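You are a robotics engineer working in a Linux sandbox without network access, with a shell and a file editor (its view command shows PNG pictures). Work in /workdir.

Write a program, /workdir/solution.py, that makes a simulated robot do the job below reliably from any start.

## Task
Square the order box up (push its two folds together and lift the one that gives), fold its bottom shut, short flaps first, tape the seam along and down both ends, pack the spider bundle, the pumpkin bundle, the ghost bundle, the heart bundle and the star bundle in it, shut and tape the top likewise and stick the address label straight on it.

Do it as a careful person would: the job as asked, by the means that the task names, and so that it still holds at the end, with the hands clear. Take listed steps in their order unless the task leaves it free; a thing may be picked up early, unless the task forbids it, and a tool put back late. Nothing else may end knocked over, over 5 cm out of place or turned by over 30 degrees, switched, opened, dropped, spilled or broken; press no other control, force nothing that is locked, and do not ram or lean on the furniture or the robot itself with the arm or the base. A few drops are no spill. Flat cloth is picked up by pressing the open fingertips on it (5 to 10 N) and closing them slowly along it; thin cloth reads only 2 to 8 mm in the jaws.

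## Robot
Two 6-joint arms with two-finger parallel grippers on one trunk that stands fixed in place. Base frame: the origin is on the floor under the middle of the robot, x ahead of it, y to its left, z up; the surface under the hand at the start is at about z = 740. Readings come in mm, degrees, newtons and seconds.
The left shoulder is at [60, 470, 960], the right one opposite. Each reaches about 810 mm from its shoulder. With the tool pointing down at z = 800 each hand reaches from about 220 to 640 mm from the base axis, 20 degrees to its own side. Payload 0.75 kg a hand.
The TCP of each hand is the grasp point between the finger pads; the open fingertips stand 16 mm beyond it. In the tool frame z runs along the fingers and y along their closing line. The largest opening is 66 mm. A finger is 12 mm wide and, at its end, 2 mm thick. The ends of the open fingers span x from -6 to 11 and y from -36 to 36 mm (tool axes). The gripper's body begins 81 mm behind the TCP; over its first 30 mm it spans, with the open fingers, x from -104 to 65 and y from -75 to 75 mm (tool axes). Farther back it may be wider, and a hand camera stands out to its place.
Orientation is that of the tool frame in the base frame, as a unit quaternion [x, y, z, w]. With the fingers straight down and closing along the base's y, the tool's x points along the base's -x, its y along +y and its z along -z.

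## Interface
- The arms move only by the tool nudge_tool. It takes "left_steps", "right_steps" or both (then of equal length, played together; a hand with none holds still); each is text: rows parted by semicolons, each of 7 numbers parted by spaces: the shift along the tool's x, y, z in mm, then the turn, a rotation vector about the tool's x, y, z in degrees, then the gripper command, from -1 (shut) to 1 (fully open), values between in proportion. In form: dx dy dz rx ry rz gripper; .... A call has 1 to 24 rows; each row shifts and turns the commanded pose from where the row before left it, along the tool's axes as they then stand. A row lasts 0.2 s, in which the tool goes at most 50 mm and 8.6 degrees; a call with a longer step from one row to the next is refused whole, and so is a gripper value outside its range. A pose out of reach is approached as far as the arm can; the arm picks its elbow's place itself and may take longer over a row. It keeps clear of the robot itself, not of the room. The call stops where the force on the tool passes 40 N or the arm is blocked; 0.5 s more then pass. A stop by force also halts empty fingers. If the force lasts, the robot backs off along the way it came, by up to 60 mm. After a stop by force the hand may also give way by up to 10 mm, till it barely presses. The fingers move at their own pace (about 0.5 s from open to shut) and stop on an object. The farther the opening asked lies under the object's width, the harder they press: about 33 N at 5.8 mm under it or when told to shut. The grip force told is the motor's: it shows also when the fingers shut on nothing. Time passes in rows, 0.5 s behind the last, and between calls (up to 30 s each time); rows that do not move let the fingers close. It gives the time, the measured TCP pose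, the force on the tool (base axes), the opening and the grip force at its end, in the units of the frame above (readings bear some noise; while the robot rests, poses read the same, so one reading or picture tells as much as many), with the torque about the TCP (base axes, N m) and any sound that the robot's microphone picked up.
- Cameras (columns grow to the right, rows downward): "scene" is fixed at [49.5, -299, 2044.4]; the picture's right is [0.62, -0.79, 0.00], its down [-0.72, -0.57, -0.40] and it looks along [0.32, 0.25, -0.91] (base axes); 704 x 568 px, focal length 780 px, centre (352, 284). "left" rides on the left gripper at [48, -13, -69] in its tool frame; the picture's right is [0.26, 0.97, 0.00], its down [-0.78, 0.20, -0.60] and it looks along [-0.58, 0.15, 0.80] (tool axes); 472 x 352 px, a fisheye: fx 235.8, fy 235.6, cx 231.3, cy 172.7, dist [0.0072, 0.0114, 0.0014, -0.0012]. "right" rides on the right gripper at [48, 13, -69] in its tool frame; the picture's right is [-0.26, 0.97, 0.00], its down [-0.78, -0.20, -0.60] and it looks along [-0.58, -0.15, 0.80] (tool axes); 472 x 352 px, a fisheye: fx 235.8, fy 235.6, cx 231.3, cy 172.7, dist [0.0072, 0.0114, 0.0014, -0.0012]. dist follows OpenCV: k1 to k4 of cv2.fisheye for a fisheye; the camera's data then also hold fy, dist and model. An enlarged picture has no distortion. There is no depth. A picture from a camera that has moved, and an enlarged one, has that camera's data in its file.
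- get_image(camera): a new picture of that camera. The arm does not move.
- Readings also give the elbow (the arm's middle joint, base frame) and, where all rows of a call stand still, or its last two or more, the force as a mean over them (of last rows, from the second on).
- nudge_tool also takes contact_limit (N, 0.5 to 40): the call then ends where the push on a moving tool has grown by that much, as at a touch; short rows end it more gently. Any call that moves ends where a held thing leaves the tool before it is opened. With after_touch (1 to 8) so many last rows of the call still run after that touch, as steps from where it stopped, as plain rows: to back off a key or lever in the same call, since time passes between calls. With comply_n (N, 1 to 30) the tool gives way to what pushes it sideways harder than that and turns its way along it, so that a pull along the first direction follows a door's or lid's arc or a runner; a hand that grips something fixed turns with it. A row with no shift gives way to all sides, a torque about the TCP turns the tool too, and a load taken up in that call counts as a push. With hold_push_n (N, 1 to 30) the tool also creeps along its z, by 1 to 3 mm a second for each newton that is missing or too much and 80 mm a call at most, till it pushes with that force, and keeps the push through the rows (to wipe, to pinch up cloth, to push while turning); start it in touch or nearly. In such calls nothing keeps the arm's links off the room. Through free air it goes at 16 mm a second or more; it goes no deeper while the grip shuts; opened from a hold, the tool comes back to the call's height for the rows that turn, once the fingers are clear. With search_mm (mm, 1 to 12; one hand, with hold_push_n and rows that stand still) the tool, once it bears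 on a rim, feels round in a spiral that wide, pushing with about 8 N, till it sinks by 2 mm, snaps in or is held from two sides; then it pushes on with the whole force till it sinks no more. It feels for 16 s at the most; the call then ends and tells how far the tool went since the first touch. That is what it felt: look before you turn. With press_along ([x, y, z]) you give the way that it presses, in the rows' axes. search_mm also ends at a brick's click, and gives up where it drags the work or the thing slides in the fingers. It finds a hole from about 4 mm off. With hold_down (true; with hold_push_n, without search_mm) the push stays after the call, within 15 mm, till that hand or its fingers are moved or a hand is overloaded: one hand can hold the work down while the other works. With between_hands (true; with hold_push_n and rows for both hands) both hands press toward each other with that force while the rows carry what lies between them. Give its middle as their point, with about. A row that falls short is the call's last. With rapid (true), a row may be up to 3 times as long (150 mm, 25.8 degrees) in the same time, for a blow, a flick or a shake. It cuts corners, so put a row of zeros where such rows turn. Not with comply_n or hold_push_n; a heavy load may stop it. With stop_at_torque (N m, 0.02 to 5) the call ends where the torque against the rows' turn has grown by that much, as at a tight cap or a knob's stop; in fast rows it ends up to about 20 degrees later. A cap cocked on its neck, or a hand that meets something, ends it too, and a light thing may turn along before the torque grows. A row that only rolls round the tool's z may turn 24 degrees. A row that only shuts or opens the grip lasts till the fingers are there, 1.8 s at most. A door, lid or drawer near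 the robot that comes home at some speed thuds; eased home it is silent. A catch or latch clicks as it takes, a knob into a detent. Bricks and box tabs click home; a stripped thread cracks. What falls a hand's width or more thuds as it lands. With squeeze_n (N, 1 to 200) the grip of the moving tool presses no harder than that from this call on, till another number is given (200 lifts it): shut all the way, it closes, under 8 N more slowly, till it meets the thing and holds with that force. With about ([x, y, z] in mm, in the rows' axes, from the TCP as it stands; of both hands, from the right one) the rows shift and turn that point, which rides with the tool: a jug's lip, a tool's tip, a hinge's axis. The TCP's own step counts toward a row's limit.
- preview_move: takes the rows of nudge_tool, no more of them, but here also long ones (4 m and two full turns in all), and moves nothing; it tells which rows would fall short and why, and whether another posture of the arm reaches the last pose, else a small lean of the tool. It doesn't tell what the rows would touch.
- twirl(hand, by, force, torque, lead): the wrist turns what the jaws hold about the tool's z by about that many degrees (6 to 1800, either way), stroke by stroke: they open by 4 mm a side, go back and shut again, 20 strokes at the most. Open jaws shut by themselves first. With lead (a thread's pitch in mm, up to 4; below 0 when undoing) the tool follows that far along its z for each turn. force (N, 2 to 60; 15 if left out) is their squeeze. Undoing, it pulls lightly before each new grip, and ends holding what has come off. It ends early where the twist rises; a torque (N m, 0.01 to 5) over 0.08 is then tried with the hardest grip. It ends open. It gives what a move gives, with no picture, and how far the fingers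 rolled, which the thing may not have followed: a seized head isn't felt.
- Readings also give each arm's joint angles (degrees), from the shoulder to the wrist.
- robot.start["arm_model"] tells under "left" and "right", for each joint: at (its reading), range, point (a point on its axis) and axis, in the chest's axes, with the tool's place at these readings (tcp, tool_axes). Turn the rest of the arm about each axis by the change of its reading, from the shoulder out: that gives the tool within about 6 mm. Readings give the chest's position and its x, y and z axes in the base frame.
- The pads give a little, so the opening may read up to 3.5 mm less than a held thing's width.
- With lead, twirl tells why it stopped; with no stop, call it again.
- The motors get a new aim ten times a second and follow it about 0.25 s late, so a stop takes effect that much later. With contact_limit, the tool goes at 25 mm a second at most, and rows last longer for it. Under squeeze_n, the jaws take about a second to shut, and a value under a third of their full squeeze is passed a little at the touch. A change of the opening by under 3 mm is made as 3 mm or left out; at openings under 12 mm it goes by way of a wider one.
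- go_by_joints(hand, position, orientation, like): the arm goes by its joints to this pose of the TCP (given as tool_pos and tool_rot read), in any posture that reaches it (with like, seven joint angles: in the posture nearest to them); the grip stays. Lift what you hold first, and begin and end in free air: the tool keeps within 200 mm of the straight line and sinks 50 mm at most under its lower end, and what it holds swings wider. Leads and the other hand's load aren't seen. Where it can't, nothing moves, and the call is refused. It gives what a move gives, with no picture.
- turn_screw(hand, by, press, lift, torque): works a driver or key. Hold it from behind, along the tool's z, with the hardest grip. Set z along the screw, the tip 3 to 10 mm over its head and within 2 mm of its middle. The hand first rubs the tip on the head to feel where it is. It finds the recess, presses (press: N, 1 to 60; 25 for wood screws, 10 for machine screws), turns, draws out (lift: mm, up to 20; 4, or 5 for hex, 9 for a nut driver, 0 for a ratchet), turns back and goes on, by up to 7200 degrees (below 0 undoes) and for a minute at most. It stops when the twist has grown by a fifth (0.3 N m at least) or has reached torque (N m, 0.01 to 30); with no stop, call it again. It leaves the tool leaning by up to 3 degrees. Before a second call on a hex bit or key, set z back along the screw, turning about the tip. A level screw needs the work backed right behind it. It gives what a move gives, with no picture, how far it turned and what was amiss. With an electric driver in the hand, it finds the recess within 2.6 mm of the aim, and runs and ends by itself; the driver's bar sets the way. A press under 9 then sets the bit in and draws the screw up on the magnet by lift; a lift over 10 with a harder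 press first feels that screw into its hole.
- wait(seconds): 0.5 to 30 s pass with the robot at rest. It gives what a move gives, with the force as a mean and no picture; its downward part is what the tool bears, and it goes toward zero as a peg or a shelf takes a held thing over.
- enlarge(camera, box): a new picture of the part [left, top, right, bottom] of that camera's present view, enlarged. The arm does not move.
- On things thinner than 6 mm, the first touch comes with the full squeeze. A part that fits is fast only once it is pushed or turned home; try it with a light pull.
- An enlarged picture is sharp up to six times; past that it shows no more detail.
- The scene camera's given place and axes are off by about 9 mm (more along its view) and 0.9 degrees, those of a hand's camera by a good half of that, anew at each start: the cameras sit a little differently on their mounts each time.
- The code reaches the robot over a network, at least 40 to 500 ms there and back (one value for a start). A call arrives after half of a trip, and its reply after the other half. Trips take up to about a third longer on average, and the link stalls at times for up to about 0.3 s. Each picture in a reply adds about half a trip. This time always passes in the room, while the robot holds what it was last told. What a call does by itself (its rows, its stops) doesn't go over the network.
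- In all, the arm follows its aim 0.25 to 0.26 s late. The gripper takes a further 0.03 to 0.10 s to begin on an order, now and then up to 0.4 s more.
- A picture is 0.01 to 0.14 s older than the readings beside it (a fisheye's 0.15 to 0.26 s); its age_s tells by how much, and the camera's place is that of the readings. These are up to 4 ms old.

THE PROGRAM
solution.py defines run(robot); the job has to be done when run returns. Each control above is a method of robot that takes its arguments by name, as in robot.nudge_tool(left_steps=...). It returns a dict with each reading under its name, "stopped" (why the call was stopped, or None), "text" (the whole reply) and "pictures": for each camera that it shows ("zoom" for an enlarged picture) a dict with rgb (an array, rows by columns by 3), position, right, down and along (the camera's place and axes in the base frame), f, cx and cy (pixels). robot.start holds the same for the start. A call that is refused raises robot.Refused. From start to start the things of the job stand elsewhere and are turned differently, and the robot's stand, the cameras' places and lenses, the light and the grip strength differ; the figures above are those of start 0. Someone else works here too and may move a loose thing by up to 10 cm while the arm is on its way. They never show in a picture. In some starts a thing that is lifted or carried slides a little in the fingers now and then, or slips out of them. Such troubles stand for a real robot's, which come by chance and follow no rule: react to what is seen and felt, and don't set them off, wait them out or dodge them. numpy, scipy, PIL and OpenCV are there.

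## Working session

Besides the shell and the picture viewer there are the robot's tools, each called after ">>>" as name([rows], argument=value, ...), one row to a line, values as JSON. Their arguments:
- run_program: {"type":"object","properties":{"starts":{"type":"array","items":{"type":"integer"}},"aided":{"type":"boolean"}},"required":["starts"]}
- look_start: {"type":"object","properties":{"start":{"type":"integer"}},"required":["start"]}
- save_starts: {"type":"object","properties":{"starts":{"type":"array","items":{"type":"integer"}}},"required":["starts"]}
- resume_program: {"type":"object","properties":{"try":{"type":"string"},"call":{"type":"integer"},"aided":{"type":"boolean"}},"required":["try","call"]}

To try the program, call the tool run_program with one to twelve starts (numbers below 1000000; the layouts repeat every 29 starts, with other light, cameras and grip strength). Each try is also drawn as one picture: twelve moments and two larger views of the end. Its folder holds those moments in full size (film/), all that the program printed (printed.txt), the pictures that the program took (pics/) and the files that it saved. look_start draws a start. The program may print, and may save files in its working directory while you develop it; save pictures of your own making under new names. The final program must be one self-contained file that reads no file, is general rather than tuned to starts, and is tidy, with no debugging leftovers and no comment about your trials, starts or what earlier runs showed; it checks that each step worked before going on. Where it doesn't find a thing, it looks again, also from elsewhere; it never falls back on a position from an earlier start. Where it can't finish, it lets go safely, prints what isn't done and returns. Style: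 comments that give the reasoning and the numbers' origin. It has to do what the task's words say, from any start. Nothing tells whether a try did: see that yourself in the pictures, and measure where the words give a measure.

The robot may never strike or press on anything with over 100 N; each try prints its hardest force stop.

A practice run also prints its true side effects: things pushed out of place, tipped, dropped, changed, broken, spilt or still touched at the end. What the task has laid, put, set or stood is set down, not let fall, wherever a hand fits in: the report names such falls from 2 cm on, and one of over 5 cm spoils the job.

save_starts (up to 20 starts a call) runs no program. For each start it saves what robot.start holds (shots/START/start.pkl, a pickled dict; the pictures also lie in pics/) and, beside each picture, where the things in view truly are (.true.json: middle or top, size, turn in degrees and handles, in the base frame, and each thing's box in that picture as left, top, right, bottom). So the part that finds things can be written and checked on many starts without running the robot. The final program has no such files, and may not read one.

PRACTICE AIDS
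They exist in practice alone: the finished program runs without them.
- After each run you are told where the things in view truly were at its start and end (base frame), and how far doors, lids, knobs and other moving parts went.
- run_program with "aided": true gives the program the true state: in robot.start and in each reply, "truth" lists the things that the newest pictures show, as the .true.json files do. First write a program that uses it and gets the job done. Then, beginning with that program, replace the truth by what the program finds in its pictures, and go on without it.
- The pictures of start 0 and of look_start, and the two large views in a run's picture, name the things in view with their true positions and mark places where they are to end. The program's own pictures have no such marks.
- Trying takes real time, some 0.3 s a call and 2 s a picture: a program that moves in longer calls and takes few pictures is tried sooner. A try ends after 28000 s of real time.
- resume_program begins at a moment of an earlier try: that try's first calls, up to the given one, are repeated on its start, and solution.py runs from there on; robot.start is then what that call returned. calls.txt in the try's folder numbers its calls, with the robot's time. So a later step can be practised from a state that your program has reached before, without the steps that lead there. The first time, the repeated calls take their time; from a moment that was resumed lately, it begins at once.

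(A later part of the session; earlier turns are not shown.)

```bash
cd /workdir && cat src/5_poses.py src/7_plan.py
```

```text
# ---------------------------------------------------------------- where the hands go, in the box's own terms

class Site(NamedTuple):
    """A point of the box, with u along its long walls (to the robot's right) and e across (away from the robot)."""
    c: np.ndarray
    u: np.ndarray
    e: np.ndarray

    @staticmethod
    def of(place, z):
        return Site(np.array([*place[:2], z]), heading(place[2]), heading(place[2] + 90))

    def at(self, u, e, z):
        return self.c + u * self.u + e * self.e + z * Z

    def moved(self, shift):
        return self._replace(c=self.c + shift)


def on_flat_box(place, hand, u, e, lean, shear=0):
    """Shut fingertips on a spot of the flat box, which swings up if that stands open by some shear.
    The wrist leans toward its shoulder as far as the reach asks for."""
    radius = min(u + HALF_LONG, 2 * HALF_WIDE)
    spot = Site.of(place, TABLE).at(u - radius * (1 - cos(shear)), e, 9 + radius * sin(shear))
    back = unit(level(SHOULDER[hand] - spot))
    return Pose(spot, frame(leaning((back, lean)), x=back), 0)


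OUTER_TIP = -OPEN / 2 * Y


def at_rising_fold(flat, shear, lean, push=ZERO):
    """The right hand open, with the edge of its outer fingertip in the notch between the two walls' edges, and the
    wrist leaning outward by so much. Past square it also leans toward the robot, for the reach."""
    R = frame(leaning((flat.u, lean), (-flat.e, np.interp(shear, (96, 125), (0, 20)))), y=-flat.u)
    notch = flat.at(HALF_LONG + 2 * HALF_WIDE * cos(shear), 0, CARD + 2 * HALF_WIDE * sin(shear))
    return Pose(notch - R @ OUTER_TIP, R, OPEN, push)


def at_fold(flat, hand, out, up, push=0):
    """A fingertip at a fold of the flat box. It leans outward, so that an edge bears on the fold, which that can turn
    on: a flat pad would hold it shut."""
    if hand == 'right':
        return at_rising_fold(flat, 0, 22, -push * flat.u).moved(out * flat.u + (up - CARD) * Z)
    return Pose(flat.at(-HALF_LONG - out, 0, up), frame(leaning((-flat.u, 27.5)), y=-flat.u), 0, push * flat.u)


DIP = 15


def on_upper_flap(middle, rolled, depth, dip, slant):
    """Fingers over and under the lying tube's upper near flap, with the tube rolled by so much toward standing.
    They dip, which keeps the hand off the robot's plate and bends the flap up, and they come in at a slant."""
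    roll = turn(-rolled * middle.u)
    way = turn(-dip * middle.u) @ (middle.e * cos(slant) - middle.u * sin(slant))
    spot = -(LONG_HINGE + FLAP - depth) * middle.e + (HALF_WIDE + CARD / 2 + 42 * sin(dip)) * Z
    return Pose(middle.c + roll @ spot, roll @ frame(way, y=turn(-dip * middle.u) @ -Z))


def standing_up(middle, stand, slant, t):
    """The hand at that flap, the part t of the way from where the tube's middle lies to 40 mm over where it shall stand."""
    site = Site.of(middle + (stand - middle) * t, TABLE + (LONG_HINGE + FLAP - 1.5) * sin(90 * t) + (HALF_WIDE + CARD) * cos(90 * t) + 40)
    return on_upper_flap(site, 90 * t, 30, DIP - (DIP + 8) * t, slant)


def astride_short_flaps(top, angle, radius):
    """Fingers on both sides of each short flap, both flaps leaning toward the left by that angle."""
    way = Z * cos(angle) - top.u * sin(angle)
    return {hand: Pose(top.at(-side * (HALF_LONG + CARD / 2), 0, 0) + radius * way, frame(-way, x=-top.e))
            for hand, side in SIDE.items()}


def on_short_flap(top, hand, angle, off=0):
    """A shut fingertip on the outside of a short flap, or so far off it. The hand leans away from the other one and
    toward the robot, which keeps its rail and second camera off the long flaps. The push is the crease's: it bends
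    with 16 N mm a degree, and by 35 degrees it has begun to yield."""
    inward = top.u * SIDE[hand]
    radius = np.interp(angle, (60, 110), (50, 40))
    way, face = Z * cos(angle) + inward * sin(angle), Z * sin(angle) - inward * cos(angle)
    force = 0 if off else np.interp(angle, (30, 60, 130), (0, 4, 9))
    return Pose(top.at(-SIDE[hand] * (HALF_LONG + CARD / 2), 28, 0) + radius * way + (5 + off) * face,
                frame(leaning((-inward, np.interp(angle, (0, 40), (35, 17))), (-top.e, 18)), x=-top.e), 0, -force * face)


def between_short_flaps(top, up, gap):
    """Fingers in the gap between the short flaps: opened there, their backs hold both flaps down."""
    return Pose(top.at(0, 3, up), frame(-Z, x=-top.e), gap)


def over_long_flap(top, hand, angle, up=0, force=0):
    """A shut finger laid from outside over a long flap's edge: the far one for the left hand, the near one for the
    right. Pressed down, its sloping back sends the flap inward, and the push goes into the table instead of tipping
    the light box. Both hands work at the left end, which is the one that the left hand reaches."""
    side, slope, over = SIDE[hand], np.interp(angle, (30, 42), (10, 15)), 22
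    along, slant = (-92, 32) if hand == 'left' else (-55, 25)
    ahead = spin(2, slant) @ (-side * top.e)
    way, under = ahead * cos(slope) - Z * sin(slope), -ahead * sin(slope) - Z * cos(slope)
    edge = top.at(along, side * (HALF_WIDE + CARD / 2 - FLAP * sin(angle)), CARD + FLAP * cos(angle) + up)
    return Pose(edge + over * way - (2 + 0.44 * over) * under, frame(way, x=side * np.cross(ahead, Z)), 0, -force * Z)


def on_long_flap(top, hand, angle, off=0, force=0):
    """A shut fingertip on the outside of that flap, or so far off it. It stays on one spot, since rubbing would drag
    the box. The hands face each other, or they would turn the box between them, and they lean apart."""
    out = SIDE[hand] * top.e
    way, face = Z * cos(angle) - out * sin(angle), Z * sin(angle) + out * cos(angle)
    R = frame(leaning((out, 36), (-top.u, 25)) if hand == 'left' else leaning((out, 21), (top.u, 6)), x=-top.u)
    return Pose(top.at(-55, 0, CARD) + (HALF_WIDE + CARD / 2) * out + 55 * way + (5 + off) * face, R, 0, -force * face)


def across_seam(top, up, force=0):
    """The open left fingers on both long flaps, leaning back so that the gun can come near."""
    return Pose(top.at(-20, 0, 8 + up), frame(leaning((-top.u, 42)), x=-Z), OPEN, -force * Z)


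def beside_seam(top, up, force=0):
    """The open left fingers on the far long flap, leaning away from the gun's way."""
    return Pose(top.at(-10, 56, 6 + up), frame(leaning((top.e, 38), (-top.u, 15)), x=-top.e), OPEN, -force * Z)


def at_handle(gun, up=0, twist=0):
    """Fingers at the gun's handle, as near to the heavy roll as they fit, and twisted by so much against it."""
    return Pose(Site.of(gun, TABLE + 5).at(32, 0, up), frame(-Z, x=heading(gun[2] + twist)))


def over_gun(gun, twist):
    """The right camera on the gun's handle and roll."""
    pose = at_handle(gun, 190, twist)
    return Pose(pose.p - 20 * pose.R[:, 0], pose.R @ spin(1, 25), 54)


# Lifted, the gun swings in the fingers until its handle lies against the hand: its pose in the tool's axes.
HANG = 47.5
HANGING = Pose(np.array([-5, 5, -44.0]), np.array([[cos(HANG), 0, sin(HANG)], [0, -1, 0], [sin(HANG), 0, -cos(HANG)]]).T)


def gun_balls(grasp):
    return np.column_stack([grasp.p + GUN_BALLS[:, :3] @ grasp.R.T, GUN_BALLS[:, 3]])


def with_roller(top, grasp, u, z, lean=8, push=(0, 0)):
    """The pose that has the roller's axis at (u, z) from the middle of the shut flaps' surface. The handle stands up
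    from it and leans by so much toward the left, which is the way that the gun goes."""
    gun = np.column_stack([top.u * sin(lean) - Z * cos(lean), top.u * cos(lean) + Z * sin(lean), -top.e])
    R = gun @ grasp.R.T
    return Pose(top.at(u, 0, 1.5 * CARD + z) - R @ (grasp.p + grasp.R @ ROLLER), R, 0, push[0] * top.u + push[1] * Z)


def laying_gun(gun, hang, twist):
    """The hand on its arc about the gun's nose, which rests on the table while the gun swings back to level."""
    reach = ROLLER[0] - 32
    return at_handle(gun, reach * sin(hang), twist).moved(reach * (1 - cos(hang)) * heading(gun[2] + twist))


def facing_end(top, hand):
    """The hand's camera on the end wall at its side."""
    out = -SIDE[hand] * top.u
    return Pose(top.c + (HALF_LONG + 70) * out + 25 * Z, frame(leaning((unit(level(SHOULDER[hand] - top.c)), 8)), x=out), OPEN)


# The box's outer corner from its middle, and the angle of the diagonal to its length.
CORNER = np.array([HALF_LONG, HALF_WIDE]) + CARD
DIAGONAL = yaw_of(CORNER)


def at_corners(site, slope=50, rolled=0, out=0, force=0):
    """Open fingers astride the far left and the near right corner: only the pads have any grip on the card.

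    The box is rolled by so much about that diagonal. The hands swing about their fingertips meanwhile, so that they
    slope down to it before the half turn and after it.
    """
    diagonal, way = heading(yaw_of(site.u) - DIAGONAL), heading(yaw_of(site.u) - 50)
    roll, slope = turn(rolled * diagonal), slope * cos(rolled)
    tips = OPEN / 2 * (sin(50) * site.u - cos(50) * site.e) - (4 + out) * way
    return {hand: Pose(site.c - side * (norm(CORNER) * diagonal - roll @ tips),
                       roll @ frame(side * way * cos(slope) - Z * sin(slope), x=Z), OPEN, side * force * diagonal)
            for hand, side in SIDE.items()}


def turning_over(old, new):
    """The way on which the box is lifted from one place, rolled over and landed at another, as (site, slope, rolled).

    The corners are taken about where it balances, 99 mm up before and 67 mm up after. It rolls where both hands have
    the most play in their joints, and so high that its flaps, which swing 173 mm wide, pass over the things.
    """
    start, high, end = np.r_[old, TABLE + 99], np.array([385, -105, -60, TABLE + 245]), np.r_[new + [0, 0, 2 * DIAGONAL], TABLE + 67]
    path = [(start + (high - start) * [t, t, t, min(1, 2 * t + 0.2)], 0) for t in np.linspace(0, 1, 9)]
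    path += [(high, rolled) for rolled in range(10, 181, 10)]
    path += [(high + (end - high) * [t, t, t, 0.8 * t * t], 180) for t in np.linspace(0, 1, 9)[1:]] + [(end, 180)]
    return [(Site.of(at[:3], at[3]), 32 if rolled < 90 else 52, rolled) for at, rolled in path]


# The hand is 169 mm broad across its two cameras and the box 150. So it goes in with its closing line along the box,
# leaning so far toward the small camera that the large one stays above the flaps. It takes a bundle leaning alike.
PACKING_LEAN, GRIP_DEPTH = 24, 13


def at_bundle(site, lean, tilt=0):
    """Fingers that close along u on a bundle whose top is at the site. The wrist leans toward e, and tilts toward u."""
    R = turn(tilt * site.e) @ frame(leaning((site.e, lean)), x=site.e)
    return Pose(site.at(0, 0, -GRIP_DEPTH), R, OPEN)


def in_slot(place, slot):
    """A bundle's lowest edge 5 mm over the box's floor. At the ends the hand tilts, for its rail to clear the wall."""
    column, row = slot
    tilt = 21 * column * row
    middle = Site.of(place, TABLE + 2 * CARD + 5 + BUNDLE_HEIGHT + 26 * abs(sin(tilt))).at(62 * column, 35 * row, 0)
    return at_bundle(Site.of([*middle[:2], place[2] + 90 + 90 * row], middle[2]), PACKING_LEAN, tilt).but(gap=0)


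def by_short_flaps(top, up=0, bent=True):
    """Fingers on both short flaps, to carry the open box. The left hand leans out toward its far-off arm, and bends
    its flap that way once it has it."""
    upright = astride_short_flaps(top, 0, 48 + up)
    left = astride_short_flaps(top, 25, 48)['left'].moved(up * Z)
    return {**upright, 'left': left if bent else left.but(p=upright['left'].p - 6 * top.u)}


def pinching(label, u, up, slope=25, gap=0):
    """Fingers over and under a label, u from its middle along its length. The slope lifts the rail off what is below."""
    return Pose(label.at(u, 0, up), frame(label.u * cos(slope) - Z * sin(slope), y=Z), gap)


def label_site(top):
    """As the leaflet shows it: along the seam and beside it. The right hand brings it from the right."""
    return Site(top.at(0, 37, 1.5 * CARD), -top.u, -top.e)


def on_label(label, u, e, up=0, force=0):
    """The shut left fingers, leaning so far that only their slick side rubs on the label."""
    return Pose(label.at(u, e, 2 + up), frame(leaning((label.u, 35)), y=label.u), 0, -force * Z)


# ---------------------------------------------------------------- choosing places

def both(poses):
    """A list of poses for both hands, as a path for each."""
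    return {hand: [pair[hand] for pair in poses] for hand in HANDS}


def grid(*ranges):
    return np.array(list(itertools.product(*ranges)), float)


def apart(a, b):
    """How far the box's ends move from one place to another: a degree makes 2 mm."""
    return norm((a - b) * [1, 1, 2])


def rim(place, u, e, z=TABLE + 5):
    """Points along a rectangle that spans these ranges of u and e."""
    site, t = Site.of(place, z), np.linspace(0, 1, 11)[:, None]
    corners = [site.at(a, b, 0) for a, b in zip(np.repeat(u, 2), (*e, *e[::-1]))]
    return np.vstack([a + (b - a) * t for a, b in zip(corners, corners[1:] + corners[:1])])


class Planning(Looking):
    """The shoulders are 940 mm apart, so there is little table that both hands reach, and that at a slant only.
    For each stage the box is brought to where the poses of that stage have the most to spare."""

    def ease(self, poses, things=None, load=None):
        """How well the hands do at these (hand, pose): degrees to spare in the joints, or mm to the things if fewer."""
        worst = math.inf
        for hand, pose in poses:
            q = self.rig.joints(hand, pose)
            worst = min(worst, ease_of(q))
            if q is not None and things is not None:
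                middles, radii = balls(hand, q + self.rig.x[Rig.PART[hand][:6]], pose.gap or 0, load)
                worst = min(worst, (things.distance(middles[:-7]) - radii[:-7]).min())
        return worst

    def room_for_box(self, place, near):
        """How far the standing box would be from its neighbours; its middle also stays well over the table."""
        return min(near.distance(rim(place, (-114, 114), (-79, 79))).min() - 8, (place[0] - self.table_edge - 70) / 2)

    def best_place(self, ease_at, wish, *ranges, stay=False):
        """The place for the standing box where it has room and the hands do best; of good ones, the nearest to a wish.
        If it may stay, it does so wherever that is nearly as good."""
        near = self.neighbours()

        def score(place):
            return min(self.room_for_box(place, near), 14, ease_at(place, near))

        best, most = None, -math.inf
        for place in sorted(grid(*ranges), key=lambda place: norm(place - wish)):
            far = norm(place - wish) / 30
            if min(self.room_for_box(place, near), 14) - far > most and score(place) - far > most:
                best, most = place, score(place) - far
        if stay and score(self.place) > min(score(best) - 2, 7):
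            best = self.place
        say('place', ease_at.__qualname__.split('.')[1], best, 'room %.0f ease %.0f' % (self.room_for_box(best, near), ease_at(best, near)))
        return best

    def choose_stand(self, z):
        """Where to shut flaps that are hinged at height z. The left hand's reach to the far flap is what limits it."""
        def ease_at(place, near):
            top = Site.of(place, z)
            poses = [(hand, on_short_flap(top, hand, angle, off)) for hand in HANDS for angle, off in ((0, 18), (90, 0), (70, 30))]
            poses += [(hand, pose(top, hand, angle)) for hand in HANDS
                      for pose, angle in ((over_long_flap, 0), (over_long_flap, 45), (on_long_flap, 10), (on_long_flap, 92))]
            poses += [('right', between_short_flaps(top, 100, 33))]
            if self.box.lying:
                poses += [('right', on_upper_flap(Site.of(place, TABLE + 140), 90, -10, -8, 0)), *astride_short_flaps(top, 8, 88).items()]
            else:
                poses += by_short_flaps(top, 40, False).items()
            return self.ease(poses, near)

        return self.best_place(ease_at, [355, -105, -38], range(310, 421, 10), range(-180, -39, 10), range(-56, -20, 7))

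    def choose_taping(self):
        """Where to tape. The right hand's reach to the left end, with the gun laid back, is what limits it."""
        def ease_at(place, near):
            top = Site.of(place, self.top.c[2])
            points = (150, 30), (140, -52, -6), (-135, 10, 66), (-135, -52, 66), (-215, -10, 20)
            gun = [('right', with_roller(top, HANGING, *point)) for point in points]
            hands = [('left', beside_seam(top, 0)), ('left', across_seam(top, 0)), *at_corners(top.moved(-35 * Z), out=20).items()]
            return min(self.ease(gun, near, gun_balls(HANGING)), self.ease(hands, near))

        return self.best_place(ease_at, [375, -110, -28], range(325, 436, 10), range(-180, -49, 10), range(-49, -6, 7), stay=True)

    def choose_packing(self, stay=False):
        """Only the left hand reaches the board, and only the right one gets into the box at all the leans needed.
        So the box needs a place on the right, and beside it a spot where the bundles change hands. Gives both."""
        near, upright = self.neighbours(), Box.upright()

        def box_score(place):
            room = self.room_for_box(place, near)
            poses = [*by_short_flaps(Site.of(place, TABLE + 91)).items()]
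            poses += [('right', in_slot(place, bundle.slot).moved(up * Z)) for bundle in BUNDLES for up in (0, 190)]
            return min(room, self.ease(poses)) if room > -10 else room - 50

        def at_spot(hand, spot, flip=0):
            return hand, at_bundle(Site.of(spot + [0, 0, flip], TABLE + BUNDLE_HEIGHT), PACKING_LEAN)

        spots = []
        for spot in grid(range(300, 461, 20), range(-120, 81, 20), range(0, 360, 30)):
            room = min(near.distance(np.array([*spot[:2], TABLE + 5])) - 48, spot[0] - self.table_edge - 50)
            poses = [at_spot('right', spot), max((at_spot('left', spot, flip) for flip in (0, 180)), key=lambda pose: self.ease([pose]))]
            if self.ease(poses) > -50:
                hands = [balls(hand, self.rig.joints(hand, pose), OPEN) for hand, pose in poses]
                hands += [(middles - 75 * pose.R[:, 2], radii) for (middles, radii), (_, pose) in zip(hands, poses)]
                spots.append((min(room, self.ease(poses, near)), spot, *map(np.concatenate, zip(*hands))))
        scores, spots, middles, radii = map(np.array, zip(*sorted(spots, key=lambda spot: -spot[0])[:150]))

        def with_spot(place):
            score = box_score(place)
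            if score < -10:
                return score, place, spots[0]
            panels = upright.panels(place)
            free = np.min([scores, (panels.distance(middles) - radii).min(1) - 14, panels.distance(level(spots) + (TABLE + 20) * Z) - 50], axis=0)
            return min(score, free.max()), place, spots[free.argmax()]

        best = max(map(with_spot, grid(range(320, 461, 20), range(-290, -149, 20), range(-120, -49, 10))),
                   key=lambda found: min(found[0], 12) - norm(found[1] - [390, -200, -90]) / 40)
        if stay and with_spot(self.place)[0] > min(best[0] - 3, 5):
            best = with_spot(self.place)
        say('packing', best)
        return best[1:]

    def choose_landing(self, packing):
        """Where to land the box that is turned over: at the place for packing, if the hands get there."""
        def ease_at(place, near):
            path = turning_over(self.place, place)[26:]
            poses = [at_corners(*step) for step in path] + [at_corners(*path[-1], out=35)]
            if not all(self.arm[hand].reaches(*way, degrees=0) for hand, way in both(poses).items()):
                return -50
            carrying = self.ease(by_short_flaps(Site.of(place, TABLE + 91), 30, False).items())
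            return min(self.ease([item for pair in poses[-2:] for item in pair.items()], near) + 11, carrying + 4)

        return self.best_place(ease_at, packing, range(320, 461, 20), range(-290, -109, 20), range(-120, -49, 10))

    def choose_labelling(self):
        """Where the right hand can lay the label and the left one rub it on, with the way to the feeder free."""
        def ease_at(place, near):
            top = Site.of(place, self.top.c[2])
            label = label_site(top)
            poses = [('right', pinching(label, *point)) for point in ((-36, 3), (-20, 70), (-75, 15))]
            poses += [('left', on_label(label, u, e)) for u in (-50, 50) for e in (-22, 22)]
            poses += at_corners(top.moved(-35 * Z), out=20).items()
            fetching = [('right', pinching(Site.of(self.label, LABEL_HEIGHT), u, 0, gap=30)) for u in (-36, -65)]
            return min(self.ease(poses, near), self.ease(fetching, self.box.panels(place)))

        return self.best_place(ease_at, self.place, range(325, 436, 10), range(-180, -29, 10), range(-70, -20, 7), stay=True)

    def flap_slant(self, place, stand):
        """The slant at which the right hand best takes the lying tube by its flap, and how well it does."""
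        middle, near = Site.of(place, TABLE + CARD + HALF_WIDE), self.neighbours()
        ease = {slant: self.ease([('right', pose) for pose in (
            on_upper_flap(middle, 0, -20, DIP, slant), on_upper_flap(middle, 0, 30, DIP, slant),
            *(standing_up(place, stand, slant, t) for t in (0.3, 0.6, 1)))], near) for slant in (0, 15, 30)}
        slant = max(ease, key=lambda slant: min(ease[slant], 8) - slant / 100)
        return slant, ease[slant]

    def way_to_room(self, stand):
        """Places through which the flat box can slide to where the hands do better at it; None if it may stay."""
        near, old = self.neighbours(), self.place

        def room(place):
            return near.distance(rim(place, (-112, 262), (-122, 122))).min()

        def score(place, floor=-math.inf):
            """The slower tests are left out once it is below the floor."""
            flat, least = Site.of(place, TABLE), 10
            # The left wall leans out over the neighbours while it is bent past square.
            for test in (lambda: (flat.at(HALF_WIDE, 0, 0)[0] - self.table_edge - 100) / 2, lambda: room(place) - 4,
                         lambda: near.distance(rim(place, (-185, -184), (-122, 122), TABLE + 45)).min() - 4,
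                         lambda: self.ease([*((hand, at_fold(flat, hand, 15, 3)) for hand in HANDS), ('right', at_rising_fold(flat, 135, 5))], near),
                         lambda: self.flap_slant(place, stand)[1]):
                if least > floor:
                    least = min(least, test())
            return least

        best, most = None, score(old) + 2
        middle = Site.of(old, 0).at(HALF_WIDE, 0, 0)
        places = [np.array([*(middle + [dx, dy, 0] - HALF_WIDE * heading(yaw))[:2], yaw])
                  for dx, dy, yaw in grid(range(-90, 91, 15), range(-75, 76, 15), range(-126, -73, 6))] if most < 6 else []
        for place in sorted(places, key=lambda place: apart(place, old)):
            far, way = apart(place, old) / 60, np.linspace(old, place, 9)
            worth = score(place, most + far) - far
            if worth > most and min(map(room, way)) > min(room(old) - 1, 3):
                best, most = way, worth
        say('room', old, score(old), None if best is None else (best[-1], score(best[-1])))
        return best

    def dragging(self, hand, way):
        """Where that hand best presses to slide the flat box along a way, as (u, e, lean): near its end of the box
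        and upright, if it reaches."""
        def worth(u, e, lean):
            poses = [(hand, on_flat_box(place, hand, u, e, lean).moved(up * Z)) for place in way[::4] for up in (0, 90)]
            return min(self.ease(poses), self.ease(poses[::2], self.neighbours()), 7) - lean / 20 - abs(u - HALF_WIDE + 140 * SIDE[hand]) / 60

        spots = ((-85, -20, 50), (0, -95)) if hand == 'left' else ((215,), (0,))
        return max(grid(*spots, range(0, 41, 5)), key=lambda how: worth(*how))

    def gun_twist(self, place):
        """The least twist of the hand against the handle that keeps the wrist off the end of its roll."""
        for twist in (0, 4, -4, 8, -8, 12, -12):
            poses = [at_handle(place, up, twist) for up in (110, 0, 250)] + [laying_gun(place, HANG, twist)]
            if self.arm['right'].reaches(*poses, degrees=4):
                return twist
        return 0
```

```bash
cd /workdir && grep -n "^class \|^def " src/2_vision.py && sed -n '/^class Plan/,/^def [a-z_]*(/p' src/2_vision.py && sed -n '/^class View/,/^class [A-Z]/p' src/2_vision.py | head -80; cat dev/off.py; cat dev/ed.py; cat ls1
```

```text
3:class View:
55:def log_ratio(rgb, a, b):
60:def balanced(rgb):
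70:def ramp(value, low, high):
74:def card_like(rgb):
79:def red_like(rgb):
84:def tape_like(rgb):
89:def paper_like(rgb):
93:def board_like(rgb):
98:class Outline(NamedTuple):
112:def outline_of(solids, view, eye, spacing=8):
136:def find_edges(view, line, likeness, reach):
153:class Fit(NamedTuple):
165:def fit_outline(views, solids_at, eyes_at, likeness, prior, covariance, start=None, reaches=(20, 13, 8, 5, 3, 3)):
195:def rough_shift(views, solids, middle, likeness, mm, deg):
216:class Plan:
254:def at_place(solids, place):
258:def refine(views, solids, likeness, place):
271:class Rig:
342:class Box:
389:def fit_box(rig, box, views, moved=(0, 0), shear=1.0, flaps=3.0, tilt=0.4):
class Plan:
    """Views laid onto a level plane, so that lengths and angles on it can be read off."""

    def __init__(self, views, middle, size, mm):
        self.mm, self.origin = mm, np.array([middle[0] - size[0] / 2, middle[1] - size[1] / 2, middle[2]])
        i, j = np.meshgrid(np.arange(0, size[0], mm), np.arange(0, size[1], mm))
        points = self.points = self.origin + np.stack([i, j, 0 * i], axis=-1)
        self.rgb, best = np.full(points.shape, np.nan, np.float32), np.zeros(i.shape)
        for view in views:
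            # Each point is taken from the view that looks down on it most steeply.
            rgb, steep = view.sample(view.pixels(points)), unit(view.eye.p - points)[..., 2]
            better = np.isfinite(rgb[..., 0]) & (steep > best)
            self.rgb[better], best[better] = rgb[better], steep[better]

    def point(self, column, row):
        return self.origin + [column * self.mm, row * self.mm, 0]

    def best_match(self, image, polygons, yaws, rim=14, depth=200, within=math.inf):
        """Place (x, y, yaw) and score (1 at best) where the image is 0 on a rim round the polygons, and 1 that deep in.
        It is sought within so many mm of the plan's middle."""
        image = np.nan_to_num(2 * image - 1).astype(np.float32)
        allowed = (norm(self.points - self.points.mean((0, 1))) < within).astype(np.uint8)
        r = int((max(norm(polygon).max() for polygon in polygons) + rim) / self.mm) + 2
        inside = np.zeros((8 * r + 4, 8 * r + 4), np.uint8)         # drawn four times as fine
        for polygon in polygons:
            cv2.fillPoly(inside, [(4 * (polygon / self.mm + r) + 1.5).round().astype(np.int32)], 1)
        around = (cv2.distanceTransform(1 - inside, cv2.DIST_L2, 5) < 4 * rim / self.mm) & (inside == 0)
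        inside = inside * (cv2.distanceTransform(inside, cv2.DIST_L2, 5) < 4 * depth / self.mm)
        kernel = cv2.resize(8 * (inside / inside.sum() - around / around.sum()), None, fx=0.25, fy=0.25, interpolation=cv2.INTER_AREA)
        best = (None, -2)
        for yaw in yaws:
            turned = cv2.warpAffine(kernel, cv2.getRotationMatrix2D((r, r), -float(yaw), 1), kernel.shape)
            _, score, _, at = cv2.minMaxLoc(cv2.filter2D(image, -1, turned, borderType=cv2.BORDER_CONSTANT), allowed)
            if score > best[1]:
                best = (np.array([*self.point(*at)[:2], yaw]), score)
        return best


def at_place(solids, place):
class View:
    """A picture with its lens. An 'eye' is the camera's Pose, its axes right, down and along."""

    def __init__(self, camera, picture):
        self.camera = camera
        self.rgb = balanced(cv2.GaussianBlur(picture['rgb'].astype(np.float32), (0, 0), 0.7))
        u, _, v = np.linalg.svd(np.column_stack([picture['right'], picture['down'], picture['along']]))
        self.told = Pose(np.array(picture['position'], float), u @ v)
        self.focal = np.array([picture['f'], picture.get('fy', picture['f'])])
        self.centre = np.array([picture['cx'], picture['cy']])
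        self.bulge = [*picture['dist'][::-1], 1] if picture.get('model') == 'fisheye' else None
        self.eye = self.told
        self.joints, self.play = None, 0
        self.free = np.ones(self.rgb.shape[:2], np.float32)

    def pixels(self, points, eye=None):
        eye = eye or self.eye
        d = (points - eye.p) @ eye.R
        if self.bulge is None:
            return self.centre + self.focal * d[..., :2] / np.maximum(d[..., 2:], 1)
        r = norm(d[..., :2])[..., None] + 1e-9
        t = np.minimum(np.arctan2(r, d[..., 2:]), 1.6)
        return self.centre + self.focal * d[..., :2] / r * t * np.polyval(self.bulge, t * t)

    def rays(self, pixels, eye=None):
        a = (pixels - self.centre) / self.focal
        r = norm(a)[..., None] + 1e-9
        t = np.arctan(r)
        if self.bulge is not None:
            for _ in range(4):
                t = np.minimum(r, 1.6) / np.polyval(self.bulge, t * t)
        return np.concatenate([a / r * np.sin(t), np.cos(t)], axis=-1) @ (eye or self.eye).R.T

    def hide(self, points, grow):
        """Mark the hull of these points as showing the robot."""
        hull = np.zeros(self.free.shape, np.uint8)
        cv2.fillConvexPoly(hull, cv2.convexHull(self.pixels(points, self.told).round().astype(np.int32)), 1)
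        self.free[cv2.dilate(hull, np.ones((grow, grow), np.uint8)) > 0] = 0

    def hide_balls(self, middles, radii):
        off = middles - self.eye.p
        for px, size, ahead in zip(self.pixels(middles), radii / norm(off), unit(off) @ self.eye.R[:, 2]):
            if ahead > 0.2:
                cv2.circle(self.free, tuple(px.round().astype(int)), int(self.focal[0] * min(size, 0.8)), 0, -1)

    def sample(self, pixels):
        """Colours at an array of pixels; NaN outside the picture and on the robot."""
        pixels = pixels.astype(np.float32)
        colour, free = (cv2.remap(image, pixels[..., 0], pixels[..., 1], cv2.INTER_LINEAR) for image in (self.rgb, self.free))
        return np.where(free[..., None] > 0.99, colour, np.nan)


def log_ratio(rgb, a, b):
    """Ratios of channels hardly change with shade; the 8 grey levels calm the noise in the dark."""
    return np.log((rgb[..., a] + 8) / (rgb[..., b] + 8))


def balanced(rgb):
    """Take out colour cast and exposure: what is bright and nearly grey, mostly the table, becomes a grey of 140."""
    some = rgb[::4, ::4].reshape(-1, 3)
    grey = some[(np.abs(log_ratio(some, 0, 2)) < 0.26) & (some.min(1) > 85)]
    if len(grey) < 200:
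        return rgb
    brightness = grey.mean(1, keepdims=True)
    return rgb / np.median(grey / brightness, axis=0) * (140 / np.median(brightness))


def ramp(value, low, high):
    return np.clip((value - low) / (high - low), 0, 1)


def card_like(rgb):
    """ln(red/blue) is within 0.15 of zero for the grey table, and 0.5 to 1 for card."""
    return ramp(log_ratio(rgb, 0, 2), 0.05, 0.55)


def red_like(rgb):
    """The gun's red falls off from red to green only; card and orange cloth fall off evenly down to blue."""
    return ramp(log_ratio(rgb, 0, 1) - log_ratio(rgb, 1, 2), 0.2, 0.6)

"""offline helpers: load the src modules into this namespace"""
import glob, pickle, sys, time
for f in sorted(glob.glob('/workdir/src/*.py')): exec(compile(open(f).read(), f, 'exec'))
np.set_printoptions(precision=1, suppress=True, linewidth=200)
import json
_G=globals()
class _U(pickle.Unpickler):
    def persistent_load(s,n): return _G[n]
def state(f):
    job=Job.__new__(Job); vars(job).update(_U(open(glob.glob(f)[0],'rb')).load()[0]); return job
def show(plan,gamma=0.7): return (255*np.clip(np.nan_to_num(plan.rgb)/255,0,1)**gamma).astype(np.uint8)
def write(ims,cols,name='v/a.png'):
    h=max(i.shape[0] for i in ims); w=max(i.shape[1] for i in ims); ims=[np.pad(i,((0,h-i.shape[0]),(0,w-i.shape[1]),(0,0))) for i in ims]
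    while len(ims)%cols: ims.append(ims[0]*0)
    cv2.imwrite('/workdir/'+name,np.vstack([np.hstack(ims[i:i+cols]) for i in range(0,len(ims),cols)])[...,::-1])
def shot(st):
    S=pickle.load(open(f'/workdir/shots/{st}/start.pkl','rb')); T={}
    for c in ('scene','left','right'): T.update({t['name']:t for t in json.load(open(f'/workdir/shots/{st}/pics/000_{c}.true.json'))['things']})
    class R:
        start=S
        def get_image(s,camera): return dict(S,text='',pictures={camera:S['pictures'][camera]})
    return Job(R()),T
def log(*a): pass
lean_log=log
class Ed:
    def __init__(s,p): s.p='/workdir/src/'+p; s.s=open(s.p).read()
    def rep(s,a,b):
        assert s.s.count(a)==1, (s.s.count(a), a); s.s=s.s.replace(a,b); return s
    def between(s,a,b,new):
        assert s.s.count(a)==1, (s.s.count(a), a); i=s.s.index(a); j=s.s.index(b,i); s.s=s.s[:i]+new+s.s[j:]; return s
    def save(s): open(s.p,'w').write(s.s)
#!/bin/sh
# ls1 RUN_START step pattern [n]: log of one step
f=/workdir/runs/${1%%_*}_start${1##*_}/log.txt
awk "/===== $2 /{p=1;print;next} /===== /{p=0} p" $f | sed -e 's/_run_code\///; s/| wall \[[^]]*\] //; s/ \(bt\|ft\|lt\|rt\|bb\|fb\|lb\|rb\)=-\?[01]\b//g; s/\[ */[/g; s/  */ /g; s/np.float64//g; s/array//g; s/ q \[[^]]*\]//g; s/\(\.[0-9]\)[0-9]\{3,\}/\1/g; s/attempt\///' | grep -E "${3:-.}" | head -${4:-60} | cut -c1-${5:-200}
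```

```bash
cd /workdir && ./ls1 076_29 11 . 200 230 | head -70
```

```text
692 ===== 11 fold the top shut
692 place choose_stand [350. -110. -42.] room 19 ease 15
692 -- carry_open_box
694 carry_open_box/approach r [317 -301 957] err [0.3 0.7 3.1] F [3 2 0] w 56
695 carry_open_box/approach l [361 -76 951] err [2.9 -0.1 -2.8] F [-5 7 -2] w 56
698 fit l+r+s ok 243 0.81 s1 [336.8 -191.3 -100.5] shear 93 [-1. -0. -0. 0.] | true front [410. -202. 787.] yaw -101.0 tilt 90 b=93 lb=90 l=87 r=87
699 carry_open_box l [358 -73 907] err [-0.5 2.1 -14.2] F [2 -4 -2] w 56 | r [316 -302 920] err [-0.7 -0.7 -0.8] F [1 0 2] w 56
700 carry_open_box l [359 -77 889] err [1.1 -1.2 10. ] F [2 -2 2] w 56 | r [316 -301 879] err [-0.9 -0.3 0.3] F [1 1 2] w 56
701 carry_open_box l [363 -62 880] err [2.2 -0.2 5.4] F [6 -8 1] w 3 | r [316 -302 878] err [-0.9 -0.8 -1. ] F [1 0 13] w 3
702 pinch_short_flaps/grip l [363 -61 880] err [2.2 0.1 5.3] F [7 -7 0] w 3 | r [316 -302 878] err [-0.9 -0.8 -1. ] F [1 0 13] w 3
703 carry_open_box l [253 -19 881] err [1. 2.2 7.4] F [0 0 2] w 3 | r [432 -185 877] err [-1.4 -0.6 -0.6] F [-1 -2 7] w 2
704 peek front [397. -51. 787.] yaw -43.0 tilt 90 lb=90 lt=-21 l=87 rb=90 r=87
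705 carry_open_box/grip l [252 -21 881] err [0.3 0.8 7.5] F [1 2 0] w 56 | r [431 -185 874] err [-2.4 -0.5 -4.2] F [-2 -1 1] w 56
706 carry_open_box l [263 -31 960] err [0.2 -0. 6.2] F [0 1 -3] w 56 | r [431 -183 948] err [-2.3 1.5 -5.9] F [0 -1 -2] w 56
709 fit l+r+s ok 339 0.60 s1 [346.4 -110.2 -42.9] shear 93 [0. 1. -1. 4.] | true front [394. -50. 787.] yaw -43.0 tilt 90 b=93 lt=-8 l=87 rb=90 r=87
710 -- saved carry_open_box
710 -- fold_short_flaps
711 fold_short_flaps/approach l [269 -1 935] err [-0.2 -0.9 7.4] F [1 -7 0] w 0
712 fold_short_flaps/approach r [461 -180 923] err [-2.1 0.4 -3.3] F [1 1 2] w 0
715 fit l+r+s ok 366 0.71 s1 [345.9 -109.4 -43. ] shear 93 [0. 1. -1. 4.] | true front [394. -50. 787.] yaw -43.0 tilt 90 lb=90 lt=-8 l=87 rb=90 r=87
716 fold_short_flaps l [279 -9 907] err [5.1 -5.3 24.6] F [-1 2 17] w 0 | r [458 -176 880] err [-0.8 0.3 -1.2] F [2 0 2] w 0
717 fold_short_flaps l [310 -30 803] err [-4.6 11.1 -26. ] F [4 -3 3] w 0 | r [412 -141 820] err [-3.9 -4.6 -8.2] F [1 1 2] w 0
718 peek front [350. -1. 787.] yaw -37.0 tilt 90 bb=90 fb=90 lb=90 lt=99 l=87 rt=2 r=87
719 fold_short_flaps l [299 -19 780] err [-9.4 16.6 -28.9] F [5 -6 1] w 0 | r [430 -150 815] err [8.1 -7.6 5.8] F [-3 -3 14] w 0
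720 peek front [348. 6. 787.] yaw -35.0 tilt 90 bb=90 fb=90 lb=90 lt=120 l=87 rt=-8 r=87
722 fold_short_flaps l [307 -36 837] err [-5.3 4.4 -24.3] F [3 -8 -1] w 0 | r [417 -137 859] err [-0.5 0.7 -2. ] F [0 -1 -4] w 0
723 fold_short_flaps l [293 -25 904] err [-4.4 1.1 -21.8] F [2 -4 -1] w 0 | r [432 -152 925] err [-0.5 -0.1 -1. ] F [-1 0 -3] w 0
726 fit l+r+s BAD 201 0.27 s8 [345.9 -109.4 -43. ] shear 93 [0. 80. 0. 80.] | true front [348. 6. 787.] yaw -35.0 tilt 90 b=93 lb=90 lt=90 l=87 rt=2 r=87
726 the box does not look as it should; trying again ['attempt', 'g', 'fold_short_flaps']
727 again/back_off r [432 -152 926] err [-0.3 -0.2 1. ] F [5 4 1] w 0
728 again/back_off r [433 -160 948] err [0.5 0.2 -0.3] F [0 0 -2] w 0
729 again/back_off r [434 -160 950] err [1.3 -0.1 1.5] F [1 1 -1] w 0
730 again/back_off l [289 -23 903] err [-2.3 1.3 -3.4] F [1 2 1] w 0
731 again/back_off l [283 -25 926] err [-0.7 1.1 -4.3] F [0 0 -3] w 0
732 again/back_off l [283 -25 936] err [-0.9 0.9 -4.7] F [-1 0 -2] w 0
734 find_box/park l [269 654 1000] err [-1.4 -6.2 -0. ] F [3 3 2] w 66
735 find_box/park r [270 -659 1005] err [0.3 1. 5.1] F [4 -2 2] w 66
737 find_box/look_from l [343 91 985] err [3. 1. -2.7] F [-4 3 -1] w 66
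739 find_box/look_from r [310 -317 974] err [0.9 -0.3 -2.4] F [2 0 1] w 66
740 fit s+l+r ok 539 0.75 s7 [309.6 -58.3 -35.3] shear 93 [0. 2. 1. 8.] | true front [348. 6. 787.] yaw -35.0 tilt 90 b=93 fb=90 lb=90 lt=85 l=87 r=87
740 fit s+l+r ok 527 0.72 s11 [309.8 -58.8 -34.8] shear 93 [3. 3. 2. 1.] | true front [348. 6. 787.] yaw -35.0 tilt 90 b=93 fb=90 lb=90 lt=85 l=87 r=87
740 fit s+l+r ok 573 0.69 s6 [309.5 -58. -35.2] shear 93 [0. 30. 1. 32.] | true front [348. 6. 787.] yaw -35.0 tilt 90 b=93 fb=90 lb=90 lt=85 l=87 r=87
740 fit s+l+r ok 544 0.73 s2 [309.6 -58. -35.2] shear 93 [0. 80. 1. 80.] | true front [348. 6. 787.] yaw -35.0 tilt 90 b=93 fb=90 lb=90 lt=85 l=87 r=87
740 fit s+l+r ok 484 0.72 s10 [309.6 -57.9 -35.1] shear 93 [4. 85. 1. 85.] | true front [348. 6. 787.] yaw -35.0 tilt 90 b=93 fb=90 lb=90 lt=85 l=87 r=87
740 fit s+l+r ok 522 0.64 s31 [310. -57.8 -35.4] shear 93 [40. 88. 2. 88.] | true front [348. 6. 787.] yaw -35.0 tilt 90 b=93 fb=90 lb=90 lt=85 l=87 r=87
740 found [309.6 -58.3 -35.3] {'lying': False, 'shear': (93.0), 'flaps': ([0.1, 2.5, 1. , 8.2]), 'far_flaps': 90}
740 place choose_stand [350. -110. -42.] room 19 ease 15
740 -- carry_open_box
741 carry_open_box/approach l [216 11 952] err [2.4 1.1 -2. ] F [1 -5 1] w 56
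742 carry_open_box/approach r [401 -124 954] err [-0.1 -1. -0.4] F [-4 -5 -2] w 56
745 fit l+r+s ok 261 0.64 s3 [310.6 -57.4 -35.3] shear 93 [-2. 1. 2. 9.] | true front [348. 6. 787.] yaw -35.0 tilt 90 b=93 lb=90 lt=84 l=87 r=87
746 carry_open_box l [215 11 922] err [0.2 -0. 1.5] F [0 -2 2] w 56 | r [402 -123 921] err [0.7 -0.5 -0.1] F [1 1 1] w 56
747 carry_open_box l [216 10 880] err [1.3 -0.4 0.7] F [0 -1 1] w 56 | r [402 -122 879] err [0. -0.2 -0.1] F [1 1 2] w 56
748 carry_open_box l [204 18 873] err [0.9 -0.6 -1.5] F [1 -6 -1] w 0 | r [401 -123 877] err [-1.1 -0.9 -2.2] F [-3 -3 1] w 3
749 pinch_short_flaps/grip l [204 19 873] err [0.7 -0.3 -1.4] F [1 -4 -1] w 0 | r [401 -123 877] err [-1. -1. -2.2] F [-3 -3 2] w 3
749 the fingers have missed a short flap; trying again ['attempt', 'g', 'carry_open_box']
750 again/back_off r [401 -123 876] err [-0. 0.1 -0.5] F [0 0 1] w 23
751 again/back_off r [400 -123 897] err [-0.6 -0.2 -4.8] F [0 0 -2] w 23
752 again/back_off r [400 -121 936] err [-1.2 1.5 -4.8] F [0 0 -3] w 23
753 again/back_off l [203 18 874] err [-0.1 -0.8 0.5] F [0 -2 0] w 0
754 again/back_off l [197 22 897] err [0.4 -1.4 0.2] F [0 0 -3] w 0
755 again/back_off l [197 23 941] err [0.5 -0.6 -0.2] F [0 0 -2] w 0
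757 find_box/park l [270 657 1000] err [-0.2 -3.4 0.3] F [3 3 1] w 66
758 find_box/park r [271 -660 1001] err [1.2 -0.3 0.9] F [4 -4 0] w 66
760 find_box/look_from l [339 147 980] err [3.1 1.6 -2.4] F [-4 3 0] w 66
762 find_box/look_from r [271 -266 976] err [-2.8 -1. -0.2] F [0 0 2] w 66
763 fit s+l+r ok 532 0.80 s2 [311.9 -55.7 -36.5] shear 93 [-0. 0. 1. 8.] | true front [352. 7. 787.] yaw -37.0 tilt 90 bb=90 b=93 fb=90 lt=83 l=87 r=87
763 fit s+l+r ok 477 0.69 s10 [317.1 -60.3 -35.9] shear 92 [-1. 8. 1. -4.] | true front [352. 7. 787.] yaw -37.0 tilt 90 bb=90 b=93 fb=90 lt=83 l=87 r=87
763 fit s+l+r ok 582 0.76 s5 [311.7 -55.6 -36.5] shear 93 [-0. 36. 1. 44.] | true front [352. 7. 787.] yaw -37.0 tilt 90 bb=90 b=93 fb=90 lt=83 l=87 r=87
763 fit s+l+r ok 527 0.79 s1 [311.8 -55.8 -36.4] shear 92 [1. 80. 1. 80.] | true front [352. 7. 787.] yaw -37.0 tilt 90 bb=90 b=93 fb=90 lt=83 l=87 r=87
```

```bash
cd /workdir && sed -n '/^class Rig/,/^class Box/p' src/2_vision.py; sed -n '/^class Box/,$p' src/2_vision.py; ls runs/076_start29/pics | head -8; ls runs/076_start29/pics | wc -l; cat runs/076_start29/pics/$(ls runs/076_start29/pics | grep right | grep json | grep -v true | tail -1) | head -c 900; grep -n "get_image\|enlarge" runs/076_start29/calls.txt | head -5
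```

```text
class Rig:
    """One Gaussian estimate of the errors in the readings, and of where the box stands.

    The box has known sizes and stands on a known table, so every picture of it measures the camera's true pose.
    For each arm: offsets of the six joints, shift and turn of the shoulder, shift and turn of the camera's mount.
    The spreads follow the robot's description (some mm, and 2 to 6 degrees at the hand, mostly from the wrist).
    """
    PART = {'left': np.arange(18), 'right': np.arange(18, 36), 'scene': np.arange(36, 42), 'box': np.arange(42, 45)}
    ARM_SPREAD = [0.8, 0.6, 0.6, 2.2, 1.8, 1.8, 4, 4, 4, 0.5, 0.8, 0.3, 5, 5, 5, 0.4, 0.4, 0.4]
    PLAY = 0.25     # degrees by which each joint may lie off its reading from one picture to the next

    def __init__(self):
        self.x = np.zeros(45)
        self.covariance = np.diag(np.array(2 * self.ARM_SPREAD + [9, 9, 14, 0.6, 0.6, 0.6] + [100, 100, 30], float) ** 2)

    def tool(self, hand, q, x=None):
        """Where the fingertips truly are when the joints read q."""
        error = (self.x if x is None else x)[self.PART[hand]]
        pose, base = forward(hand, q + error[:6]), turn(error[9:12])
        return Pose(SHOULDER[hand] + error[6:9] + base @ (pose.p - SHOULDER[hand]), base @ pose.R)

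    def joints(self, hand, pose):
        """What the joints will read when the fingertips truly are at this pose; None if it is out of reach."""
        error = self.x[self.PART[hand]]
        back = turn(-error[9:12])
        q = inverse(hand, Pose(SHOULDER[hand] + back @ (pose.p - SHOULDER[hand] - error[6:9]), back @ pose.R))
        return None if q is None else q - error[:6]

    def eye(self, view, x=None, play=0):
        error = (self.x if x is None else x)[self.PART[view.camera]]
        if view.camera == 'scene':
            return Pose(view.told.p + error[:3], turn(error[3:]) @ view.told.R)
        read, true = forward(view.camera, view.joints), self.tool(view.camera, view.joints + play, x)
        return Pose(true.p + true.R @ (read.R.T @ (view.told.p - read.p) + error[12:15]),
                    true.R @ turn(error[15:]) @ read.R.T @ view.told.R)

    def update(self, miss, spread):
        """A Kalman step: miss(x) would be zero but for noise of that spread. An unlikely miss is left out."""
        now = miss(self.x)
        slope = np.column_stack([(miss(self.x + 0.01 * e) - now) / 0.01 for e in np.eye(len(self.x))])
        weight = np.linalg.inv(slope @ self.covariance @ slope.T + spread ** 2 * np.eye(len(now)))
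        if now @ weight @ now < 25:
            gain = self.covariance @ slope.T @ weight
            self.x -= gain @ now
            self.covariance -= gain @ slope @ self.covariance

    def see_fingers(self, views):
        """The open fingers' top corners tell how the camera sits. Only the fingers are dark in all of the views."""
        view, read = views[0], forward(views[0].camera, views[0].joints)
        brightest = np.max([v.rgb.mean(-1) / np.percentile(v.rgb, 75) for v in views], axis=0).astype(np.float32)
        for side in (-1, 1):
            spots = np.stack(np.meshgrid(np.arange(-14, 32, 0.2), side * np.arange(12, 64, 0.2), 0, indexing='ij'), -1)[:, :, 0]
            pixels = view.pixels(read.p + spots @ read.R.T, view.told).astype(np.float32)
            shade = cv2.remap(brightest, pixels[..., 0], pixels[..., 1], cv2.INTER_LINEAR)
            patches = cv2.connectedComponents(np.uint8(shade < np.percentile(shade, (3, 60)).mean()))[1]
            finger = patches == np.bincount(patches[patches > 0], minlength=1).argmax()
            corner = pixels[finger][(spots[finger] @ [1, -0.2 * side, 0]).argmax()]

            def miss(x):
                tool = self.tool(view.camera, view.joints, x)
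                return view.pixels(tool.p + tool.R @ (FINGER_CORNER * [1, side, 1]), self.eye(view, x)) - corner
            self.update(miss, 1.2)


# The box, as measured in the pictures: inside 220 x 150, walls 90 high, flaps 75 long, card 3.5 thick.
# The long flaps are hinged one thickness farther out than the short ones, so that they lie on top.
HALF_LONG, HALF_WIDE, CARD, FLAP = 110.0, 75.0, 3.5, 75.0
LONG_HINGE, SHORT_HINGE = 46.5, 42.75       # from the walls' middle
FLAT = 2.0                                  # the angle between the walls of the flat box


class Box:
class Box:
    """The box's shape. Its x runs along the long walls and its z toward the end that is being worked on.

    The flaps' angles (0 straight, 90 shut) go round: long at -y, short at +x, long at +y, short at -x.
    """

    def __init__(self):
        self.lying = True
        self.shear = FLAT
        self.flaps = np.zeros(4)
        self.far_flaps = 0.0

    @staticmethod
    def upright():
        """Square and open, standing on its shut bottom."""
        box = Box()
        box.lying, box.shear, box.far_flaps = False, 90.0, 90.0
        return box

    def axes(self, yaw):
        return spin(2, yaw) @ spin(0, 90 if self.lying else 0)

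    def middle(self, place, shear=None):
        """A lying box is placed by its lowest wall, which stays put while the others swing."""
        if self.lying:
            swing = heading(self.shear if shear is None else shear) * HALF_WIDE
            return np.array([*place[:2], TABLE + CARD]) + self.axes(place[2]) @ swing
        return np.array([*place[:2], TABLE + LONG_HINGE + max(FLAP * cos(self.far_flaps) - 0.8, CARD / 2)])

    def panels(self, place, change=np.zeros(8)):
        """Walls and flaps at (x, y, yaw); change: of height, two tilts, shear and the four flaps."""
        shear = self.shear + change[3]
        across, items = heading(shear), []
        sides = ((-HALF_WIDE * across, X, HALF_LONG, LONG_HINGE), (HALF_LONG * X, across, HALF_WIDE, SHORT_HINGE),
                 (HALF_WIDE * across, -X, HALF_LONG, LONG_HINGE), (-HALF_LONG * X, -across, HALF_WIDE, SHORT_HINGE))
        for (inner, along, half, hinge), angle in zip(sides, self.flaps + change[4:]):
            out = np.array([along[1], -along[0], 0])
            wall = inner + out * CARD / 2
            items.append((wall, np.array([along, -out, Z]).T, (half + 1, CARD / 2, hinge - 0.5)))
            for end, a in ((Z, angle), (-Z, self.far_flaps)):
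                way, face = end * cos(a) - out * sin(a), out * cos(a) + end * sin(a)
                items.append((wall + end * hinge + way * (FLAP - 0.6) / 2, np.array([along, face, way]).T,
                              (half - 2, CARD / 2, (FLAP - 0.6) / 2)))
        return Solids.of(items).placed(self.middle(place, shear) + change[0] * Z,
                                       turn([change[1], change[2], 0]) @ self.axes(place[2]))


def fit_box(rig, box, views, moved=(0, 0), shear=1.0, flaps=3.0, tilt=0.4):
    """Fit the box in the views and, if it is found, improve the rig's estimate and the box's shape.

    moved: mm and degrees by which it may have slid; shear, flaps, tilt: the degrees by which these are unsure.
    If it does not fit well there, it is sought as far off as someone may have pushed it.
    """
    cameras = list(dict.fromkeys(view.camera for view in views))
    used = np.concatenate([Rig.PART[name] for name in ['box'] + cameras])
    n = len(used)
    extra = np.r_[0.7 + 2 * tilt, tilt, tilt, shear, np.broadcast_to(flaps, 4), np.repeat([Rig.PLAY + view.play for view in views], 6)]
    prior = np.r_[rig.x[used], 0 * extra]
    cache = {}

    def solids_at(x):
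        key = (*x[:3], *x[n:n + 8])
        if key not in cache:
            cache[key] = box.panels(x[:3], x[n:n + 8])
        return cache[key]

    def eyes_at(x):
        full = rig.x.copy()
        full[used] = x[:n]
        return [rig.eye(view, full, play) for view, play in zip(views, x[n + 8:].reshape(-1, 6))]

    def attempt(mm, deg):
        known = rig.covariance + np.diag(np.r_[np.zeros(42), mm, mm, deg] / 2) ** 2
        covariance = np.diag(np.r_[np.zeros(n), extra ** 2])
        covariance[:n, :n] = known[np.ix_(used, used)]
        start = prior.copy()
        if mm > 10:
            start[:3] += rough_shift(views, solids_at(prior), np.r_[prior[:2], 0], card_like, mm, deg)
        return fit_outline(views, solids_at, eyes_at, card_like, prior, covariance, start), known

    fit, known = attempt(*moved)
    if fit.share < 0.85 or not fit.good:
        fit, known = max((fit, known), attempt(*np.maximum(moved, (120, 32))), key=lambda found: found[0].good * found[0].share)
    if fit.good:
        # The rest of the estimate follows through its correlation with what was fitted.
        before = known[np.ix_(used, used)]
        gain = known[:, used] @ np.linalg.inv(before)
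        rig.x += gain @ (fit.x - prior)[:n]
        rig.covariance = known + gain @ (fit.covariance[:n, :n] - before) @ gain.T
        box.shear += fit.x[n + 3]
        box.flaps = box.flaps + fit.x[n + 4:n + 8]
        for view, eye in zip(views, eyes_at(fit.x)):
            view.eye = eye
    return fit
000_left.json
000_left.png
000_right.json
000_right.png
000_scene.json
000_scene.png
006_scene.json
006_scene.png
464
{"position": [363.4, -156.0, 1035.6], "right": [-0.684, 0.7294, 0.0037], "down": [0.6, 0.5598, 0.5714], "along": [0.4148, 0.3931, -0.8206], "f": 235.8, "cx": 231.3, "cy": 172.7, "fy": 235.6, "dist": [0.0072, 0.0114, 0.0014, -0.0012], "model": "fisheye", "age_s": 0.215}4:4 11.6 s get_image
5:5 12.1 s get_image
6:6 12.2 s enlarge
8:8 17.4 s get_image
11:11 26.2 s get_image
```

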